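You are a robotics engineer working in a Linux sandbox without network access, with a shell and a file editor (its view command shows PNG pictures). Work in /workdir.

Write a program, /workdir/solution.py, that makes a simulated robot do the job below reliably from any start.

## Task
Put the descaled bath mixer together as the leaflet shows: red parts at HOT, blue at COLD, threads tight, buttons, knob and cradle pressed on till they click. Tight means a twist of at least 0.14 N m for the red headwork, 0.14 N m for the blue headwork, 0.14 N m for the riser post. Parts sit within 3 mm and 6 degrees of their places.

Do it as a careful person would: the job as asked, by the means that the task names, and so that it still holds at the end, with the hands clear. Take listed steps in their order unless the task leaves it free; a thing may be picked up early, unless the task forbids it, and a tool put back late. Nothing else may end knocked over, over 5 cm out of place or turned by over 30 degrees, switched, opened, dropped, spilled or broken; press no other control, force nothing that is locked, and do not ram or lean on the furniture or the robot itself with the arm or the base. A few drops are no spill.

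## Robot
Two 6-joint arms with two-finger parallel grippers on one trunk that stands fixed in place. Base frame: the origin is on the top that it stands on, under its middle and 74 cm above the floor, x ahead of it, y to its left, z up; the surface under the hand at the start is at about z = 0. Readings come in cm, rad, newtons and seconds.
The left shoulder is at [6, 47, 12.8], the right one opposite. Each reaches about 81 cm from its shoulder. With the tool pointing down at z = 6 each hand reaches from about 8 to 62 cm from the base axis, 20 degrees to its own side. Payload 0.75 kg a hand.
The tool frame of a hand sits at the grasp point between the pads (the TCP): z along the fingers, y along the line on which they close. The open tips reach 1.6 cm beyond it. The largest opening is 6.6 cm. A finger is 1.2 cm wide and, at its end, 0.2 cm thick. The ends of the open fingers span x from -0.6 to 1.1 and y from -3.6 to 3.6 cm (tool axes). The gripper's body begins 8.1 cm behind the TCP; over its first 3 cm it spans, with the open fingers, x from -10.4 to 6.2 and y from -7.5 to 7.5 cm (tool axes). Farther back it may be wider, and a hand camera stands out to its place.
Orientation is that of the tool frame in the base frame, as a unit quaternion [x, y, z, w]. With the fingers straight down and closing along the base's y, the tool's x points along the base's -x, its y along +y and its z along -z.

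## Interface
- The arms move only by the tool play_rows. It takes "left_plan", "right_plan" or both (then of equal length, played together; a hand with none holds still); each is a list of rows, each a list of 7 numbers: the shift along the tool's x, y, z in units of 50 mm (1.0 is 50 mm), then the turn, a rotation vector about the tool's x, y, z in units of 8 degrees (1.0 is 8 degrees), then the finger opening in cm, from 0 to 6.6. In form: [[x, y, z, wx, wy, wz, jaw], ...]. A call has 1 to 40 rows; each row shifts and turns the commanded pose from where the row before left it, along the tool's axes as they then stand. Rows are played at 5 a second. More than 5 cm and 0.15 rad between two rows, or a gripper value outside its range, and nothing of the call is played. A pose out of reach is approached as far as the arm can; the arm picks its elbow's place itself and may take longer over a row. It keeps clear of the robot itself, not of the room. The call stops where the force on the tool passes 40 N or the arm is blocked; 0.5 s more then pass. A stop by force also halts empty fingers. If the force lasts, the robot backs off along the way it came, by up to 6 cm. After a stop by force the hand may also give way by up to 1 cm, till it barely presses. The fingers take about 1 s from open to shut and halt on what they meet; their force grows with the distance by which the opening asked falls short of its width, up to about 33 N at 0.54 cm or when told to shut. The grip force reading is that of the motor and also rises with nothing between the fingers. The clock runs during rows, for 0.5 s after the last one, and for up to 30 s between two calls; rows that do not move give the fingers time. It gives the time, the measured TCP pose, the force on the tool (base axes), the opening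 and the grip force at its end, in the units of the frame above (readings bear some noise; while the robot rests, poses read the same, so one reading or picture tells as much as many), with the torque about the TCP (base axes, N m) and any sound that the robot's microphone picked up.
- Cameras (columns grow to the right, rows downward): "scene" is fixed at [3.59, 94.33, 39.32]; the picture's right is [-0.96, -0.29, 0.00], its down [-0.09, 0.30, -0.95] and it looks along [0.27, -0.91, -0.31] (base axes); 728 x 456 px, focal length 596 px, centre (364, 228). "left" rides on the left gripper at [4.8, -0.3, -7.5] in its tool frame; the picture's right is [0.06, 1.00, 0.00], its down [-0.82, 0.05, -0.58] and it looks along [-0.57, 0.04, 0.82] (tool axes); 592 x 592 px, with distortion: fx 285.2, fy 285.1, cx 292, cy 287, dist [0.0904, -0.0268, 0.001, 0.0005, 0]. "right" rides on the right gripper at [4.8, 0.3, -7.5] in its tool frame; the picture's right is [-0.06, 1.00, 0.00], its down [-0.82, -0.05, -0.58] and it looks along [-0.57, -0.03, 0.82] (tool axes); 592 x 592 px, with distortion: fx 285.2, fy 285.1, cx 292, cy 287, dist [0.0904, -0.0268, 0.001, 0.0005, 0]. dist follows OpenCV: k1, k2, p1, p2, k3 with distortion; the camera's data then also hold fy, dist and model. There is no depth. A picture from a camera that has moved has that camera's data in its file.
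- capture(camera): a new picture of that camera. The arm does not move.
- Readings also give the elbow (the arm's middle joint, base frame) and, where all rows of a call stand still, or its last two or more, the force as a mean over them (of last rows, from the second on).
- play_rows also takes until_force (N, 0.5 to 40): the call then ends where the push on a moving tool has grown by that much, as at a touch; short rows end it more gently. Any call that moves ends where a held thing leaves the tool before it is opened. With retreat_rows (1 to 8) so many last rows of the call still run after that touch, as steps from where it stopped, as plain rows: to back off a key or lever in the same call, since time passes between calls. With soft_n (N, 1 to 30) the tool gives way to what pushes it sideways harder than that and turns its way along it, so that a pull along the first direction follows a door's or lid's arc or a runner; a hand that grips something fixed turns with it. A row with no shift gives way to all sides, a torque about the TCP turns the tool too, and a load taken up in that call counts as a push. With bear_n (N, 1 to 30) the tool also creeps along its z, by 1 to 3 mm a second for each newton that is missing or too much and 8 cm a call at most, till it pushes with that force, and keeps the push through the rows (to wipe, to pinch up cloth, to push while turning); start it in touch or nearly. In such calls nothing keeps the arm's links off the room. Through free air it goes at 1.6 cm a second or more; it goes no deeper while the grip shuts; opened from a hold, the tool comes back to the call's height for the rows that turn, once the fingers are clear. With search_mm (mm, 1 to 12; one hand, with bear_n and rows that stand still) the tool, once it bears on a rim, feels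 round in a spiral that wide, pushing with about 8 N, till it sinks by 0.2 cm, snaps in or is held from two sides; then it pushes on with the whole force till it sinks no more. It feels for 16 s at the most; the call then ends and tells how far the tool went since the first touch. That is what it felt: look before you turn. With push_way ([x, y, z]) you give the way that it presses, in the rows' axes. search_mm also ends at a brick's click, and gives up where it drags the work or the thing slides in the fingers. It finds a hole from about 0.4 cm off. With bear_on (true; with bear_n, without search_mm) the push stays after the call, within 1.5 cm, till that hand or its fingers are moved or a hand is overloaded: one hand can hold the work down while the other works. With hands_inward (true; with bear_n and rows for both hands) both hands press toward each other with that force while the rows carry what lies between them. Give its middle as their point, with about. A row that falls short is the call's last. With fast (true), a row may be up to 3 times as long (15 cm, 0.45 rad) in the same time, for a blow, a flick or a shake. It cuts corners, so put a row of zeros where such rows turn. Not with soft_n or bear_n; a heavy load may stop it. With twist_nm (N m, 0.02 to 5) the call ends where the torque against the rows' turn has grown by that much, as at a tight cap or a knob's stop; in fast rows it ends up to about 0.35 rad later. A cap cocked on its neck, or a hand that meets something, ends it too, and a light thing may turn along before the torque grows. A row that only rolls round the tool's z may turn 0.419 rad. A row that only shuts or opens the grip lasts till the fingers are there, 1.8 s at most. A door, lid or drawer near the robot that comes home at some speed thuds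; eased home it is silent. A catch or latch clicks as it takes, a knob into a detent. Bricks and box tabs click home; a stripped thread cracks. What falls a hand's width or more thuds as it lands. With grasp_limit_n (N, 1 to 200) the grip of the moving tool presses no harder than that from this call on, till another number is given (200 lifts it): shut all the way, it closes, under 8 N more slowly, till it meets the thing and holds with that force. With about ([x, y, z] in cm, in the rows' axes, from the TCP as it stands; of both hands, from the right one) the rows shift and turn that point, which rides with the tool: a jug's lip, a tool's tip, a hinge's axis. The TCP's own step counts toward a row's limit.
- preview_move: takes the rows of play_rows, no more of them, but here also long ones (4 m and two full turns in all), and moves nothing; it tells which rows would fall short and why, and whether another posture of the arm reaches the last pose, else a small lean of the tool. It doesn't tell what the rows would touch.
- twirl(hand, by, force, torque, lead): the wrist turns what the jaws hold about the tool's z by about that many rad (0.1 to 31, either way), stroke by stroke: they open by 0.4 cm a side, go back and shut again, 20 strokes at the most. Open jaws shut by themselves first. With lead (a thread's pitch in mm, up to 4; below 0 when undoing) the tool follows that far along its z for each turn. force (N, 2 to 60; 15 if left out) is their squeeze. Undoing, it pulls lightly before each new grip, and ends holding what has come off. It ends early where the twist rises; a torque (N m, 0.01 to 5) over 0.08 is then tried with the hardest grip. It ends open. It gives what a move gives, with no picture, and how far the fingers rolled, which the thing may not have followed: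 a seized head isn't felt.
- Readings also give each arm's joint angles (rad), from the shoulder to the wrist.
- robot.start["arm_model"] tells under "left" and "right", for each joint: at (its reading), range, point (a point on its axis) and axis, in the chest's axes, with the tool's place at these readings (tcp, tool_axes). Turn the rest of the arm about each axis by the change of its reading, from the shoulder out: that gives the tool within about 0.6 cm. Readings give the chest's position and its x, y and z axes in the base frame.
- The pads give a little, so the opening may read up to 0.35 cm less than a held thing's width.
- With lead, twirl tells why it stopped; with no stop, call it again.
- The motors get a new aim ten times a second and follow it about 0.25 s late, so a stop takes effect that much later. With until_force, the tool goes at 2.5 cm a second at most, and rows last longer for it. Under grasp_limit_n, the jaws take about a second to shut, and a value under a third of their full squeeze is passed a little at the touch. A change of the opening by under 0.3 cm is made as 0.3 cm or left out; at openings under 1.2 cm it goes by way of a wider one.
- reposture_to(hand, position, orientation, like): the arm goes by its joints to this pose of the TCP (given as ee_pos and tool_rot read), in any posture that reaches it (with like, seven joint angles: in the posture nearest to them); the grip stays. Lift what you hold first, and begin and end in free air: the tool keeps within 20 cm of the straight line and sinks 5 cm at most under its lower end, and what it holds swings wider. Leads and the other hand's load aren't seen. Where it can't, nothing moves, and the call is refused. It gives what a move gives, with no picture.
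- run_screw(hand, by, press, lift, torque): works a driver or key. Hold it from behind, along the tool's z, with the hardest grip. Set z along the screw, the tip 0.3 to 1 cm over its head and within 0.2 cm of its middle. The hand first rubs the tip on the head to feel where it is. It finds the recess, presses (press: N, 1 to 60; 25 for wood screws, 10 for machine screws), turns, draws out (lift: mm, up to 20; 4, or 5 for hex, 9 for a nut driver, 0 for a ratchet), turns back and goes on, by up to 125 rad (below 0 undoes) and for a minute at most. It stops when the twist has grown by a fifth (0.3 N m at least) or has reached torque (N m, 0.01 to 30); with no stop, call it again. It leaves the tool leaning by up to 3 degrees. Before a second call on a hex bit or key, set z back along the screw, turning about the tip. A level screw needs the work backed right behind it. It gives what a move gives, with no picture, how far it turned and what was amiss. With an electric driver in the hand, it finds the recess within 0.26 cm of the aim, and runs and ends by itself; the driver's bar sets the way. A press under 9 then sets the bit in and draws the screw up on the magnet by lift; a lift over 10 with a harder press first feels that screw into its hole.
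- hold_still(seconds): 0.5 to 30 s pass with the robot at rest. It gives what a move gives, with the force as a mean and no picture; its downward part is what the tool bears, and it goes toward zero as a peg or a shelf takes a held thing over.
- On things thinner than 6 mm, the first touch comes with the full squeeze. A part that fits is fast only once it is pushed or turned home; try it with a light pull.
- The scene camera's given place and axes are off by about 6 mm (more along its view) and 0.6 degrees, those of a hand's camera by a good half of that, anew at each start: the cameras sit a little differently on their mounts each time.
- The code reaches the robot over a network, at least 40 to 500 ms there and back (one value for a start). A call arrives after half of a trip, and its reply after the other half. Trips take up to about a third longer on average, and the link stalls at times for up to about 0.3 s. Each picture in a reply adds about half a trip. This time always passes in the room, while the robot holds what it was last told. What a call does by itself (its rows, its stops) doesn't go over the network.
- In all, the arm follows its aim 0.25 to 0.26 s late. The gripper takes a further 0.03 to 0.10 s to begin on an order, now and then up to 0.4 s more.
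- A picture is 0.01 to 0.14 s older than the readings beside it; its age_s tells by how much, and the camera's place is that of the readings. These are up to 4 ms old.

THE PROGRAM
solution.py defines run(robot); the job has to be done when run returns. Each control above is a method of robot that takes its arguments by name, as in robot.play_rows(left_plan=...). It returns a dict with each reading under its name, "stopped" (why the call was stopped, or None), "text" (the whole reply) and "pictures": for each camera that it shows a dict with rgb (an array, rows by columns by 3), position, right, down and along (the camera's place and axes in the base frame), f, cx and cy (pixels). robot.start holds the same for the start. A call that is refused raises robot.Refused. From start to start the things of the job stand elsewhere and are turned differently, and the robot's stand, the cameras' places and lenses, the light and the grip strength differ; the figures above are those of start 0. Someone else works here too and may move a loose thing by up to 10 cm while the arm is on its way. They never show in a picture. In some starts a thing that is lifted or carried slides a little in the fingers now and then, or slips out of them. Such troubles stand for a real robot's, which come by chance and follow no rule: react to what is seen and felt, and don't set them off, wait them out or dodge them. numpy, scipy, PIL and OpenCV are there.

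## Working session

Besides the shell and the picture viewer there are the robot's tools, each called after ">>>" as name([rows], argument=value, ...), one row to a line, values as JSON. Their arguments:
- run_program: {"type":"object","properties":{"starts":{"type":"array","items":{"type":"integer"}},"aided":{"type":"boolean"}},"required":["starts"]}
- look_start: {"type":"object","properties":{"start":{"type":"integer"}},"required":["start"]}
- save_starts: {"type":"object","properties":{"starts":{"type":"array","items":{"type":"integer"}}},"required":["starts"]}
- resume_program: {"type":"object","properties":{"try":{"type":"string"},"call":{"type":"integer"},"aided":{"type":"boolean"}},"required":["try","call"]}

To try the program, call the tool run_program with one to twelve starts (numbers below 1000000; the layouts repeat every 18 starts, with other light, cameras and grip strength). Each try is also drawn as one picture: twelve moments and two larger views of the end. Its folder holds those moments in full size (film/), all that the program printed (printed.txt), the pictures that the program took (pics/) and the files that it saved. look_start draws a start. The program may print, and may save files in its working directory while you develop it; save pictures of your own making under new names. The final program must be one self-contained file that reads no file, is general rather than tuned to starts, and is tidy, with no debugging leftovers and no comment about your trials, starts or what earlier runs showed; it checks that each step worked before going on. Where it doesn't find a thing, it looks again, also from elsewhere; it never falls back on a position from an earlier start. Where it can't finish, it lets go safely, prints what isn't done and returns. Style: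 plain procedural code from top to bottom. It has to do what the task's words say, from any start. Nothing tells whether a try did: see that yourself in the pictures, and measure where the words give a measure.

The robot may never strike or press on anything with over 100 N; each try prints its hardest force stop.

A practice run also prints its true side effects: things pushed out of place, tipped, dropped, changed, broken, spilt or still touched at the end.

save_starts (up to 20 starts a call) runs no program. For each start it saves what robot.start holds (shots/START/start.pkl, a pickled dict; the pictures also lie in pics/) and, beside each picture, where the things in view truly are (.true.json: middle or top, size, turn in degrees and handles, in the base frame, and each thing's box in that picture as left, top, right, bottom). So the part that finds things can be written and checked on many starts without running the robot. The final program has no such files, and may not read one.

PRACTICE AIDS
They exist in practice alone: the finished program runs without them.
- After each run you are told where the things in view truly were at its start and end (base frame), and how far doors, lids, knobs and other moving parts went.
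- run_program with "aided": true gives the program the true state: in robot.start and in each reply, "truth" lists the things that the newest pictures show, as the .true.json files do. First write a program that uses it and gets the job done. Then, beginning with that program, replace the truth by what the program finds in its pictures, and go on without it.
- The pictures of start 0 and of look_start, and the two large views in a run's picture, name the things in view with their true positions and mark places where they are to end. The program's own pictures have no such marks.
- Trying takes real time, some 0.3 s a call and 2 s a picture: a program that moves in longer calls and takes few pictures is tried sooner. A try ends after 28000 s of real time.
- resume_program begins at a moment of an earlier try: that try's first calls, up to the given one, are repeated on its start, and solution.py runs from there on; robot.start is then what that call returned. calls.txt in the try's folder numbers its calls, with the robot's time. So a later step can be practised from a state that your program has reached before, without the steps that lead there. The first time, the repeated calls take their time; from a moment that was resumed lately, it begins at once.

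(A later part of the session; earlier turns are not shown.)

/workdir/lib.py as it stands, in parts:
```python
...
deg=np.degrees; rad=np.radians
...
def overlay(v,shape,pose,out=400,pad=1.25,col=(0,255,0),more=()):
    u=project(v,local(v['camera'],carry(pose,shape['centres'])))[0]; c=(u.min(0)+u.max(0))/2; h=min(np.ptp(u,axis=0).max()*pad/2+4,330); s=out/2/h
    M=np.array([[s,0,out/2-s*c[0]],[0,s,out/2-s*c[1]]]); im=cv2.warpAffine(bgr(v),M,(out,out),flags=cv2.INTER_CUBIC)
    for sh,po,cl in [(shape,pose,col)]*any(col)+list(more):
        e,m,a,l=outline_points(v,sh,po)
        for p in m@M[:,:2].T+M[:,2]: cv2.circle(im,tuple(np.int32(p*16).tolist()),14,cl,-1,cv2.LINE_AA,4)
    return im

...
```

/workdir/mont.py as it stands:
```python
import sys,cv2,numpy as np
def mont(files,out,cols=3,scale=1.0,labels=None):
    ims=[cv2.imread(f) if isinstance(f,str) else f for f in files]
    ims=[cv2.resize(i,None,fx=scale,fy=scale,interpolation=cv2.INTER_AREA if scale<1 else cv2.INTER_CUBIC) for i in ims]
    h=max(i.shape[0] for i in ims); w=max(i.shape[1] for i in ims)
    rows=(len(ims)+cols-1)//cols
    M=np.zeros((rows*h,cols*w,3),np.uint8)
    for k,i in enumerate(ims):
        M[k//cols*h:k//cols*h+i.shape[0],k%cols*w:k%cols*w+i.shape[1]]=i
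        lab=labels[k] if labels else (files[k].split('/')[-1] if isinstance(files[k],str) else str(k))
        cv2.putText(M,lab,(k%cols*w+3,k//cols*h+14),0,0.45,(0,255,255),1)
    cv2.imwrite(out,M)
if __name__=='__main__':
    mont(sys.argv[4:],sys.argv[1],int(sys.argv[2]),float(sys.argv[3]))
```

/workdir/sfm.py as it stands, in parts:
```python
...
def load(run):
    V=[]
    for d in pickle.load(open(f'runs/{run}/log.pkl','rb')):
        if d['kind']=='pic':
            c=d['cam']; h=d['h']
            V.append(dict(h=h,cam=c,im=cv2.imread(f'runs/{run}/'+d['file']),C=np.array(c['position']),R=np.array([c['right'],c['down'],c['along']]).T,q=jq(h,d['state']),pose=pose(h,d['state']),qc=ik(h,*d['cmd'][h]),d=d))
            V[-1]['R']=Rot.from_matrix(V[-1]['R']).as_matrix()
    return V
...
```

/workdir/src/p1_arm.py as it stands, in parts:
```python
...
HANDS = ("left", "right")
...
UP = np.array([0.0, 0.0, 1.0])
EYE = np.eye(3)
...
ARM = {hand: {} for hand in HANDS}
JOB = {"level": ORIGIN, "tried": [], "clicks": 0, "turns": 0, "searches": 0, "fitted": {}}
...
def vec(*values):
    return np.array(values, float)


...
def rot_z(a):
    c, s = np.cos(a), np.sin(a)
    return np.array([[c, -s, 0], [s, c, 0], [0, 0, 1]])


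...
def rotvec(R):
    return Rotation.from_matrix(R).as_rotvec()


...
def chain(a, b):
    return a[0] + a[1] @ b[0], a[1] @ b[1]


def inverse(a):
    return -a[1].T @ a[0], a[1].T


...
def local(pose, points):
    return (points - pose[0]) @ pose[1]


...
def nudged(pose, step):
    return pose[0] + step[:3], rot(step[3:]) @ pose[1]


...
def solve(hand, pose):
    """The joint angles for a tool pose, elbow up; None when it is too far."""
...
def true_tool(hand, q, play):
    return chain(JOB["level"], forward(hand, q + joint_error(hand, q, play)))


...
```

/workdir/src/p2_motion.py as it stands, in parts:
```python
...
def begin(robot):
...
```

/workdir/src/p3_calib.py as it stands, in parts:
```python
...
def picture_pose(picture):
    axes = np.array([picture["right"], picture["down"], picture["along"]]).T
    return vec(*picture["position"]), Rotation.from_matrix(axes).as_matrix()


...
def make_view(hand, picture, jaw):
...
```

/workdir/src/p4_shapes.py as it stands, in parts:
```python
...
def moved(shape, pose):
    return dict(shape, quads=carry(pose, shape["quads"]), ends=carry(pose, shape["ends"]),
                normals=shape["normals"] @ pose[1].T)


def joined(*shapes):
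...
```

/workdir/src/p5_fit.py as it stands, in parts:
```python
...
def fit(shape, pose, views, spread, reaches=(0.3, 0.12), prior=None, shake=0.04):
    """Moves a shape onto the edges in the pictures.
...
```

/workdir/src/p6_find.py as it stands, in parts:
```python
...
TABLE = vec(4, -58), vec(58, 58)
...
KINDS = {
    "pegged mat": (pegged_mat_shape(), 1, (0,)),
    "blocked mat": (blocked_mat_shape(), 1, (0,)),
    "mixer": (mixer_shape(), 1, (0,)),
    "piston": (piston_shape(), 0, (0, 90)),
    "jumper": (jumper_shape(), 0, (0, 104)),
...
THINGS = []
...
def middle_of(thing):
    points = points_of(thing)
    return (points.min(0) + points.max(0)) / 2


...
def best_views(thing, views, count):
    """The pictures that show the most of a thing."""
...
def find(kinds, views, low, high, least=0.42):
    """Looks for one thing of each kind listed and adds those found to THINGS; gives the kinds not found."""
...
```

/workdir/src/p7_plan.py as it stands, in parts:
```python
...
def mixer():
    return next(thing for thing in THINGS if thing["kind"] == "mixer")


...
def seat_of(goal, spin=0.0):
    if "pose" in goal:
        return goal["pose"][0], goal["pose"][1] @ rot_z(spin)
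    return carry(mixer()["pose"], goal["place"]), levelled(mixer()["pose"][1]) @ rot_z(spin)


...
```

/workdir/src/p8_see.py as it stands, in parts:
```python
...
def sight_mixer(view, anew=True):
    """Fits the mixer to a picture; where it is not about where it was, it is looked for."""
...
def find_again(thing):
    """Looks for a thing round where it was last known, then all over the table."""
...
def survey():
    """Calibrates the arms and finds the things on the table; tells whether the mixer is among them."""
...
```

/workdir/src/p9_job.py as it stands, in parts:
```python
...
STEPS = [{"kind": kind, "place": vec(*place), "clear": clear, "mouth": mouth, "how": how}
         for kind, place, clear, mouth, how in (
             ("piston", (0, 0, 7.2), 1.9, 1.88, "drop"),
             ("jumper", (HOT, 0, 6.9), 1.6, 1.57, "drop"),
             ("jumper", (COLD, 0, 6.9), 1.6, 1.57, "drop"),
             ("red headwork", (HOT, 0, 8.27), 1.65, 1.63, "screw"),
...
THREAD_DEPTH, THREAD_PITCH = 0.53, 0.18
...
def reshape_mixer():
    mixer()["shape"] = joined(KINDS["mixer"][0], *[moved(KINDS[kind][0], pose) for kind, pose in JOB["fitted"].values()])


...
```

```bash
cd /workdir; cat >> lib.py <<'EOF'

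def final_view(run,n,jaw=6.6):
    f=glob.glob(f'/workdir/runs/{run}/pics/{n:03d}_*.json')[0]; h=f.split('_')[-1][:-5]
    pic=dict(json.load(open(f)),rgb=cv2.imread(f[:-4]+'png')[:,:,::-1].copy())
    q=solve(h,chain(picture_pose(pic),inverse(ARM[h]['mount']))); ARM[h]['play']=np.clip(ARM[h]['play']+(q-ARM[h].get('q',q))/0.003,-1,1); ARM[h]['q']=q
    return dict(make_view(h,pic,jaw),n=n)
def final_numbers(run): return sorted(int(f.split('/')[-1].split('_')[0]) for f in glob.glob(f'/workdir/runs/{run}/pics/*.png'))[3:]
def load_final(run,fresh=False):
    """redo the survey of a run of the final build from its pictures"""
    st=pickle.load(open(f'/workdir/shots/{run.split("start")[1]}/start.pkl','rb'))
    class Rb: start=st
    begin(Rb); f=f'/workdir/runs/{run}/survey.pkl'; G=globals()
    if fresh or not os.path.exists(f):
        N=iter(final_numbers(run)); keep={k:G[k] for k in('look','follow','work_with','travel')}
        G.update(look=lambda h:final_view(run,next(N)),follow=lambda *a,**k:0,work_with=lambda h:0,travel=lambda *a:0)
        survey(); G.update(keep)
        pickle.dump(({h:{k:ARM[h][k] for k in('cal','wood')} for h in HANDS},THINGS,{k:v for k,v in JOB.items() if k!='robot'}),open(f,'wb'))
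    A,T,J=pickle.load(open(f,'rb'))
    for h in HANDS: ARM[h].update(A[h])
    THINGS[:]=T; JOB.update(J)
def show(*a): pass
def tell(*a): pass
def loud(level=1):
    def d(*a,**k):
        if k.get('level',1)<=level: print(*[('%.3g'%x if isinstance(x,(float,np.floating)) else x) for x in a],flush=True)
    globals()['dbg']=d
EOF
cat > t_231.py <<'EOF'
from lib import *
import lib
run='026_start231'; load_final(run); loud()
for t in THINGS: print(t['kind'],middle_of(t),end='; ')
JOB['fitted']={tuple(g['place']):(g['kind'],(g['place']-THREAD_DEPTH*(g['how']=='screw')*UP,EYE)) for g in STEPS[:14]}; reshape_mixer()
THINGS[:]=[t for t in THINGS if t['kind'] not in [g['kind'] for g in STEPS[:14]]]
r=[t for t in THINGS if t['kind']=='riser'][0]; r['pose']=seat_of(STEPS[14]); ims=[]
if __name__=='__main__':
  for n in (581,588,596):
    v=final_view(run,n,2.7); sight_mixer(v); m=mixer()['pose']; print(n,m[0],deg(rotvec(m[1])),'tool in mixer',local(m,true_tool('right',v['q'],v['play'])[0]),true_tool('right',v['q'],v['play'])[1][:,2])
  v=final_view(run,604,2.7); sh=joined(mixer()['shape'],moved(KINDS['riser'][0],(8.4*UP,EYE)))
  res=[]
  for k in range(60):
    g=nudged((vec(38.8,-5.2,0),rot_z(rad(-69))),np.random.randn(6)*vec(.7,.7,.3,.03,.03,.06)); res.append(fit(sh,g,[v],[2,2,2,.2,.2,.2],(1.2,.6,.3,.15,.08)))
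  res.sort(key=lambda r:-r[1])
  for m,e in res[:4]: print(e,m[0],deg(rotvec(m[1])),m[1][:,2],'tool in mixer',local(m,true_tool('right',v['q'],v['play'])[0]))
  cv2.imwrite('v/a.png',overlay(v,sh,res[0][0],800))
EOF
time python3 t_231.py
```

```text
mixer [36.29 -3.42  4.6 ]; pegged mat [38.39 24.56  1.  ]; blocked mat [ 32.33 -33.17   2.15]; leaflet [58.19 -5.9  12.42]; arm [ 6.01 47.    8.72]; arm [  6.01 -47.     8.72]; handset [ 40.41 -34.47   3.24]; riser [ 32.96 -27.12   6.15]; shroud [38.85 23.05  2.35]; shroud [49.12 29.48  2.35]; cradle [ 31.75 -38.57   3.03]; blue headwork [41.57 27.78  2.1 ]; red headwork [38.41 36.86  1.39]; handle [ 23.45 -38.3    1.8 ]; knob [39.03 16.89  1.9 ]; piston [31.13 31.75  2.4 ]; blue button [30.21 18.47  1.5 ]; red button [29.51 23.08  1.5 ]; jumper [45.5  18.09  2.3 ]; jumper [24.79 27.42  0.93]; handle [ 25.18 -21.02   1.8 ]; mixer [-0.08  1.37  0.59  0.1   0.19  0.57] 0.541
581 [37.78 -3.41  0.06] [ -0.08   0.23 -95.5 ] tool in mixer [-0.04 -0.11 18.21] [ 0.05  0.06 -1.  ]
mixer [ 0.16  0.15 -0.17 -0.02  0.03 -0.05] 0.503
588 [37.79 -3.39  0.04] [ -0.12   0.24 -95.55] tool in mixer [ 0.15  0.06 13.38] [-0. -0. -1.]
mixer [ 0.35 -0.45 -0.03 -0.01  0.15 -0.01] 0.484
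596 [37.83 -3.44  0.04] [ -0.25   0.35 -95.56] tool in mixer [ 0.05 -0.17 13.81] [ 0.01  0.01 -1.  ]
0.5366480045049112 [38.74 -5.04  0.17] [ -0.75   0.65 -69.27] [0.02 0.   1.  ] tool in mixer [-1.55 -1.77 12.27]
0.5359605048099648 [38.74 -5.04  0.17] [ -0.75   0.65 -69.27] [0.02 0.   1.  ] tool in mixer [-1.55 -1.77 12.27]
0.5358287345219087 [38.73 -5.02  0.15] [ -0.73   0.8  -69.26] [0.02 0.   1.  ] tool in mixer [-1.55 -1.78 12.28]
0.5349002060535666 [38.75 -5.04  0.17] [ -0.74   0.65 -69.27] [0.02 0.   1.  ] tool in mixer [-1.55 -1.77 12.26]
real	0m36.241s
user	0m35.440s
sys	0m0.752s
```

View /workdir/v/a.png

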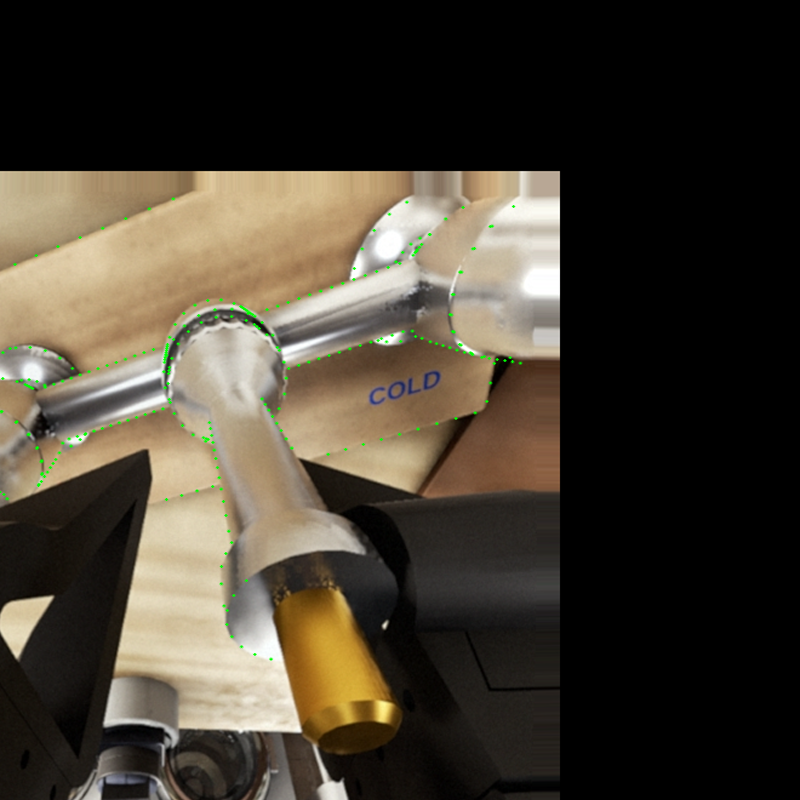

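```bash
cd /workdir; cat > t_231b.py <<'EOF'
from t_231 import *
loud(3)
V=[final_view(run,n) for n in (610,612,614,616)]
lib.look_round=lambda s:V; lib.look_all_over=lambda:[]
t0=time.time(); find_again(mixer()); print(time.time()-t0, mixer()['pose'][0],deg(rotvec(mixer()['pose'][1])),r['pose'][0])
EOF
python3 t_231b.py | cut -c1-200 | tail -n +2 | head -50; F=$(ls runs/026_start234/pics | grep png | sort -n | sed -n 22,33p | sed 's#^#runs/026_start234/pics/#'); python3 mont.py v/a.png 4 0.6 $F; sed -n 36,70p runs/026_start234/calls.txt | awk '{printf "%s:%s%s ", $1,$2,($4=="capture"?"C":"")}'; grep -n -B1 -A4 "^SURVEY" src/*.py
```

```text
likely mixer [40.67 -7.16  0.  ] [0. 0. 1.] 0.397
likely mixer [40.14 -8.24  0.  ] [0. 0. 1.] 0.355
likely mixer [37.22 -8.6   0.  ] [0. 0. 1.] 0.312
likely mixer [40.49 -6.74  0.  ] [0. 0. 1.] 0.29
guess mixer [38.83 -7.13  4.23] 0.0669 [0.21 0.32 4.  ] False
likely mixer [38.32 -4.88  0.  ] [0. 0. 1.] 0.397
likely mixer [37.81 -6.35  0.  ] [0. 0. 1.] 0.343
likely mixer [36.52 -4.14  0.  ] [0. 0. 1.] 0.313
likely mixer [40.81 -4.87  0.  ] [0. 0. 1.] 0.292
guess mixer [37.54 -5.5   4.59] 0.115 [0.45 0.25 4.  ] False
likely mixer [37.67 -1.66  0.  ] [0. 0. 1.] 0.396
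likely mixer [38.32 -1.68  0.  ] [0. 0. 1.] 0.359
likely mixer [39.05 -2.8   0.  ] [0. 0. 1.] 0.315
likely mixer [40.41 -2.87  0.  ] [0. 0. 1.] 0.296
guess mixer [39.93 -2.26  4.28] 0.0932 [0.21 0.45 4.  ] False
likely mixer [40.67 -7.16  0.  ] [0. 0. 1.] 0.397
likely mixer [40.14 -8.24  0.  ] [0. 0. 1.] 0.355
likely mixer [37.22 -8.6   0.  ] [0. 0. 1.] 0.312
likely mixer [40.49 -6.74  0.  ] [0. 0. 1.] 0.29
guess mixer [38.83 -7.13  4.23] 0.0669 [0.21 0.32 4.  ] False
likely mixer [38.32 -4.88  0.  ] [0. 0. 1.] 0.397
likely mixer [37.81 -6.35  0.  ] [0. 0. 1.] 0.343
likely mixer [36.52 -4.14  0.  ] [0. 0. 1.] 0.313
likely mixer [40.81 -4.87  0.  ] [0. 0. 1.] 0.292
guess mixer [37.54 -5.5   4.59] 0.115 [0.45 0.25 4.  ] False
likely mixer [37.67 -1.66  0.  ] [0. 0. 1.] 0.396
likely mixer [38.32 -1.68  0.  ] [0. 0. 1.] 0.359
likely mixer [39.05 -2.8   0.  ] [0. 0. 1.] 0.315
likely mixer [40.41 -2.87  0.  ] [0. 0. 1.] 0.296
guess mixer [39.93 -2.26  4.28] 0.0932 [0.21 0.45 4.  ] False
likely mixer [40.94 -7.84  0.  ] [0. 0. 1.] 0.387
likely mixer [40.72 -7.06  0.  ] [0. 0. 1.] 0.332
likely mixer [42.36 -6.21  0.  ] [0. 0. 1.] 0.303
likely mixer [41.8  -5.45  0.  ] [0. 0. 1.] 0.283
guess mixer [42.09 -7.39  4.65] 0.0725 [0.21 0.34 4.  ] False
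likely mixer [38.72 -2.48  0.  ] [0. 0. 1.] 0.381
likely mixer [36.57 -3.49  0.  ] [0. 0. 1.] 0.343
likely mixer [40.41 -3.27  0.  ] [0. 0. 1.] 0.305
likely mixer [34.75 -3.2   0.  ] [0. 0. 1.] 0.287
likely mixer [39.72 -3.34  0.  ] [0. 0. 1.] 0.269
guess mixer [36.84 -3.57  4.74] 0.127 [0.29 0.44 4.  ] False
likely mixer [38.94 -6.24  0.  ] [0. 0. 1.] 0.377
likely mixer [40.6  -4.65  0.  ] [0. 0. 1.] 0.341
likely mixer [39.52 -4.26  0.  ] [0. 0. 1.] 0.317
likely mixer [41.16 -5.41  0.  ] [0. 0. 1.] 0.296
likely mixer [41.26 -4.6   0.  ] [0. 0. 1.] 0.264
guess mixer [39.13 -5.01  4.62] 0.0719 [0.24 0.3  4.  ] False
likely mixer [40.67 -7.16  0.  ] [0. 0. 1.] 0.397
likely mixer [40.14 -8.24  0.  ] [0. 0. 1.] 0.355
likely mixer [37.22 -8.6   0.  ] [0. 0. 1.] 0.312
36:69.3C 37:72.6 38:72.8C 39:107.8 40:111.4 41:111.5C 42:113.4 43:114.9 44:116.0 45:117.4 46:119.1 47:121.8 48:123.6 49:127.7 50:127.9C 51:131.4 52:131.6C 53:134.6 54:134.8C 55:138.2 56:138.4C 57:158.2 58:158.4C 59:163.1 60:163.3C 61:168.2 62:168.3C 63:172.2 64:172.4C 65:177.1 66:177.2C 67:182.1 68:182.3C 69:185.6 70:185.8C src/p3_calib.py-207-
src/p3_calib.py:208:SURVEY = ((13, 30, 29, 0, -5, 0), (19, 37, 27, -90, 5, 10), (27, 33, 30, 0, -12, -12), (37, 40, 28, -60, -5, 0),
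src/p3_calib.py-209-          (41, 30, 29, 30, -15, 0), (40, 25, 27, 122, -5, -8), (29, 13, 28, 80, 0, 0), (21, 7, 29, 5, -8, 0),
src/p3_calib.py-210-          (29, 13, 29, -65, -5, 5))
src/p3_calib.py-211-
src/p3_calib.py-212-Traceback (most recent call last):
  File "/workdir/t_231b.py", line 5, in <module>
    t0=time.time(); find_again(mixer()); print(time.time()-t0, mixer()['pose'][0],deg(rotvec(mixer()['pose'][1])),r['pose'][0])
                    ~~~~~~~~~~^^^^^^^^^
  File "/workdir/src/p8_see.py", line 189, in find_again
    seen = likeliest([seen] + lookalikes(thing, views, spot[:2] - reach, spot[:2] + reach, 0.48))
                              ~~~~~~~~~~^^^^^^^^^^^^^^^^^^^^^^^^^^^^^^^^^^^^^^^^^^^^^^^^^^^^^^^^
  File "/workdir/src/p8_see.py", line 168, in lookalikes
    found = [] if not views or find([thing["kind"]], views, low, high, least) else [THINGS.pop()]
                               ~~~~^^^^^^^^^^^^^^^^^^^^^^^^^^^^^^^^^^^^^^^^^^
  File "/workdir/src/p6_find.py", line 338, in find
    accept(best, sure)
    ~~~~~~^^^^^^^^^^^^
  File "/workdir/src/p6_find.py", line 319, in accept
    dbg("guess", thing["kind"], middle_of(thing), thing["match"], np.array(thing["detail"]), taken, level=3)  #DEV
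    ~~~^^^^^^^^^^^^^^^^^^^^^^^^^^^^^^^^^^^^^^^^^^^^^^^^^^^^^^^^^^^^^^^^^^^^^^^^^^^^^^^^^^^^^^^^^^^^^^^^^^^^^
  File "/workdir/lib.py", line 125, in d
    if k.get('level',1)<=level: print(*[('%.3g'%x if isinstance(x,(float,np.floating)) else x) for x in a],flush=True)
                                ~~~~~^^^^^^^^^^^^^^^^^^^^^^^^^^^^^^^^^^^^^^^^^^^^^^^^^^^^^^^^^^^^^^^^^^^^^^^^^^^^^^^^^
BrokenPipeError: [Errno 32] Broken pipe
Exception ignored on flushing sys.stdout:
BrokenPipeError: [Errno 32] Broken pipe
```

View /workdir/v/a.png

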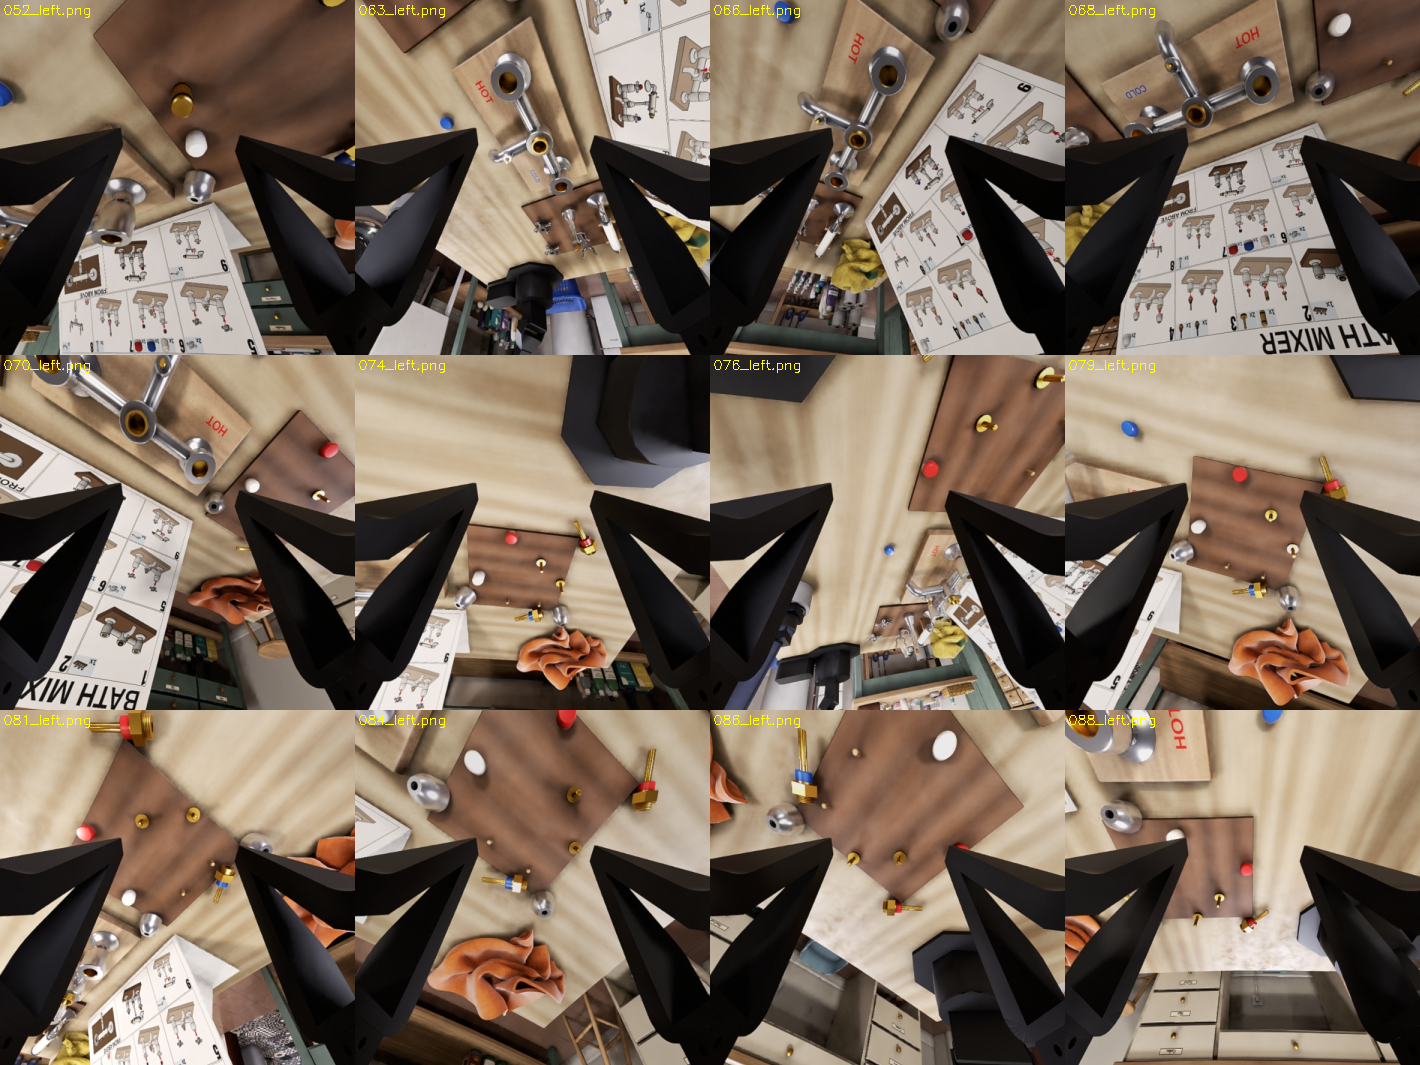

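```bash
cd /workdir; cat > t_234.py <<'EOF'
from lib import *
import lib
run='026_start234'; load_final(run); loud(1)
for t in THINGS: print(t['kind'],middle_of(t),end='; ')
THINGS[:]=[t for t in THINGS if t['kind']!='piston']
N=[n for n in final_numbers(run) if n>=74]; print(N[:110])
def d(*a,**k):
    if a[0]=='guess' and a[3]>0.3: print(*a)
lib.dbg=d
for a,b in ((0,18),(18,54)):
    V=[final_view(run,n) for n in N[a:b]]; t0=time.time(); m=find(['piston'],V,*TABLE); print(a,b,m,time.time()-t0)
    if not m:
        t=THINGS.pop(); mont([overlay(v,t['shape'],t['pose'],300,3) for v in best_views(t,V,5)],'v/a.png',5)
EOF
python3 t_234.py | cut -c1-900 | uniq | tail -40; grep -n -A16 "^def joined" src/p4_shapes.py; grep -n -A6 "^def riser_shape" src/p4_shapes.py; cat t_fall.py
```

```text
guess piston [ 46.13 -41.04   1.22] 0.3230884056882665 [0.32 1.   5.  ] False
guess piston [ 50.65 -31.29   0.88] 0.39746644639987494 [0.43 0.92 5.  ] False
guess piston [ 48.1  -31.75   1.16] 0.3070406532779506 [0.31 1.   5.  ] False
guess piston [ 55.9  -31.96   1.67] 0.3029125974940658 [0.3 1.  5. ] False
guess piston [ 38.36 -24.7    2.  ] 0.33613015254717726 [0.41 0.81 5.  ] False
guess piston [ 51.43 -31.96   0.76] 0.34280002697584294 [0.41 0.84 5.  ] False
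guess piston [ 44.13 -35.17   2.34] 0.33040054011461356 [0.33 1.   5.  ] False
guess piston [ 37.63 -32.24   2.38] 0.3408423156266052 [0.41 0.83 5.  ] False
guess piston [ 51.35 -32.01   0.73] 0.3610874148179544 [0.42 0.86 5.  ] False
guess piston [ 39.12 -24.64   2.44] 0.4366701253861464 [0.48 0.9  5.  ] False
guess piston [ 44.75 -33.79   1.62] 0.48196137951012114 [0.48 1.   5.  ] False
guess piston [ 44.75 -33.79   1.62] 0.48196137951012114 [0.48 1.   5.  ] True
guess piston [ 39.12 -24.64   2.44] 0.4366701253861464 [0.48 0.9  5.  ] False
guess piston [ 50.65 -31.29   0.88] 0.39746644639987494 [0.43 0.92 5.  ] False
guess piston [ 51.35 -32.01   0.73] 0.3610874148179544 [0.42 0.86 5.  ] False
guess piston [ 46.54 -32.84   0.65] 0.3437931238905174 [0.34 1.   5.  ] False
guess piston [ 51.43 -31.96   0.76] 0.34280002697584294 [0.41 0.84 5.  ] False
guess piston [ 37.63 -32.24   2.38] 0.3408423156266052 [0.41 0.83 5.  ] False
guess piston [ 38.36 -24.7    2.  ] 0.33613015254717726 [0.41 0.81 5.  ] False
guess piston [ 44.13 -35.17   2.34] 0.33040054011461356 [0.33 1.   5.  ] False
guess piston [ 46.13 -41.04   1.22] 0.3230884056882665 [0.32 1.   5.  ] False
guess piston [ 48.1  -31.75   1.16] 0.3070406532779506 [0.31 1.   5.  ] False
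guess piston [ 55.9  -31.96   1.67] 0.3029125974940658 [0.3 1.  5. ] False
0 18 [] 30.407846212387085
guess piston [ 44.78 -33.87   1.18] 0.4804457847520651 [0.48 1.   5.  ] False
guess piston [ 54.55 -50.61   1.22] 0.3130263036545989 [0.31 1.   5.  ] False
guess piston [ 44.78 -33.87   1.18] 0.4804457847520651 [0.48 1.   5.  ] False
guess piston [ 54.55 -50.61   1.22] 0.3130263036545989 [0.31 1.   5.  ] False
guess piston [ 46.59 -32.78   0.68] 0.32547180482565047 [0.33 1.   5.  ] False
guess piston [ 50.76 -31.09   0.62] 0.33592756833329745 [0.36 0.94 5.  ] False
guess piston [ 57.31 -35.24   1.29] 0.30765650925675825 [0.31 1.   5.  ] False
guess piston [ 44.62 -35.21   1.4 ] 0.3636732980364458 [0.36 1.   5.  ] False
guess piston [ 38.17 -33.04   1.09] 0.5814631910279047 [0.77 0.76 5.  ] False
guess piston [ 44.78 -33.87   1.18] 0.4804457847520651 [0.48 1.   5.  ] False
guess piston [ 44.62 -35.21   1.4 ] 0.3636732980364458 [0.36 1.   5.  ] False
guess piston [ 50.76 -31.09   0.62] 0.33592756833329745 [0.36 0.94 5.  ] False
guess piston [ 46.59 -32.78   0.68] 0.32547180482565047 [0.33 1.   5.  ] False
guess piston [ 54.55 -50.61   1.22] 0.3130263036545989 [0.31 1.   5.  ] False
guess piston [ 57.31 -35.24   1.29] 0.30765650925675825 [0.31 1.   5.  ] False
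18 54 [] 23.606277227401733
62:def joined(*shapes):
63-    firsts = np.cumsum([0] + [len(shape["quads"]) for shape in shapes])
64-    whole = {key: np.concatenate([shape[key] for shape in shapes]) for key in ("quads", "normals", "stuff", "ends", "crisp")}
65-    whole["sides"] = np.vstack([shape["sides"] + first for shape, first in zip(shapes, firsts)])
66-    quads = whole["quads"]
67-    whole["centres"] = quads.mean(1)
68-    outside = whole["centres"] + 0.7 * whole["normals"]
69-    whole["open"] = (cKDTree(whole["centres"]).query(outside)[0] > 0.5) | (whole["stuff"] == BLACK)
70-    whole["slab"] = (whole["stuff"] == (MAT if MAT in whole["stuff"] else WOOD))
71-    whole["areas"] = norm(np.cross(quads[:, 2] - quads[:, 0], quads[:, 3] - quads[:, 1])) / 2
72-    return whole
73-
74-
75-def copies(shapes, count):
76-    return [moved(shape, (np.zeros(3), rot_z(2 * np.pi * k / count))) for k in range(count) for shape in shapes]
77-
78-
121:def riser_shape():
122-    return joined(lathe([(0, 0.9, BORE), (1.3, 0.9, BORE), (1.3, 0, CHROME), (1.78, 0, CHROME), (1.78, 1.2, CHROME),
123-                         (1.6, 1.45, CHROME), (1.32, 2.2, CHROME), (0.7, 3.2, CHROME), (0.7, 8.4, CHROME), (0.9, 8.85, CHROME),
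124-                         (0.9, 9.5, CHROME), (0.4, 9.5, BRASS), (0.4, 10.6, BRASS), (0.3, 10.7, BRASS), (0, 10.7)]))
125-
126-
127-def cradle_shape():
"""planner chain for dropped parts: t_fall.py N kind:tilt ..."""
from lib import *
RUNS=[f.split('/')[1] for f in sorted(glob.glob('runs/01[68]*/dbg.txt'))]
def rest_of(shape,R):
    c=np.average(shape['centres'],0,shape['areas']); P=shape['quads'].reshape(-1,3)-c; h=lambda R:-(P@R[2]).min()
    for step in (0.05,0.01):
        while True:
            N=min([rot(step*np.r_[w,0])@R for w in circle(24)],key=h)
            if h(N)>=h(R)-1e-4: break
            R=N
    return R
def state_for(run,kind):
    L=open(f'runs/{run}/dbg.txt').read().splitlines(); l=[x for x in L if '] PLAN '+kind in x]
    return load_snap(run,int(l[0].split()[0][1:])) if l else None
def lay(t,p,R):
    R=rest_of(t['shape'],R); p=p*vec(1,1,0); t['pose']=(p+ground_height(p)*UP+resting_origin(t['shape'],R),R); set_on_ground(t)
if __name__=='__main__':
 for spec in sys.argv[2:]:
  kind,tilt=spec.split(':'); kind=kind.replace('_',' '); rng=np.random.default_rng(1)
  for i in range(int(sys.argv[1])):
    run=RUNS[rng.integers(len(RUNS))]; goal=state_for(run,kind)
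    if not goal: continue
    JOB['tried']=[]; t=[t for t in THINGS if t['kind']==kind][0]; tr=solid(all_but(t)); a=middle_of(t); b=seat_of(goal)[0]
    while True:
        p=a+(b-a)*rng.random()+np.r_[rng.uniform(-12,8),rng.uniform(-8,8),0]; lay(t,p,rot_z(rng.uniform(0,6.28))@rot_x(rad(float(tilt)))); P=points_of(t)
        if tr.query(P)[0].min()>0.5 and (P[:,2]-ground_height(P)).min()>-0.05: break
    out=[]; t0=time.process_time(); m=middle_of(t).round(); d=tr.query(P)[0].min()
    for it in range(6):
        p=plan_fetch([t],goal); txt='t%d %.1f'%(deg(angle(t['pose'][1][:,2],UP)),p['cost'])
        if p['cost']==np.inf:
            sp=shoving_plan(t)
            if sp['cost']<np.inf:
                d_=sp['path'][-1][0]-sp['path'][0][0]; JOB['tried'].append(sp['path'][0]); out.append('shove %.1f %s'%(sp['cost'],d_[:2].round(1))); lay(t,middle_of(t)+d_*(1-0.4/norm(d_)),t['pose'][1]); continue
        if p['cost']==np.inf or 'place' in p['goal']: out.append(txt); break
        x=p['thing']; s=seat_of(p['goal'],p['spin']); out.append(txt+' %s%s>%d'%(x['kind']*(x is not t),p['key'],round(deg(angle(s[1][:,2],UP))))); lay(x,middle_of(dict(x,pose=s)),s[1])
    print(kind,run[9:],m,'d%.1f'%d,' | '.join(out),'%.0fs'%(time.process_time()-t0),'' if p['cost']<np.inf and 'place' in p['goal'] else 'FAIL',flush=True)
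```

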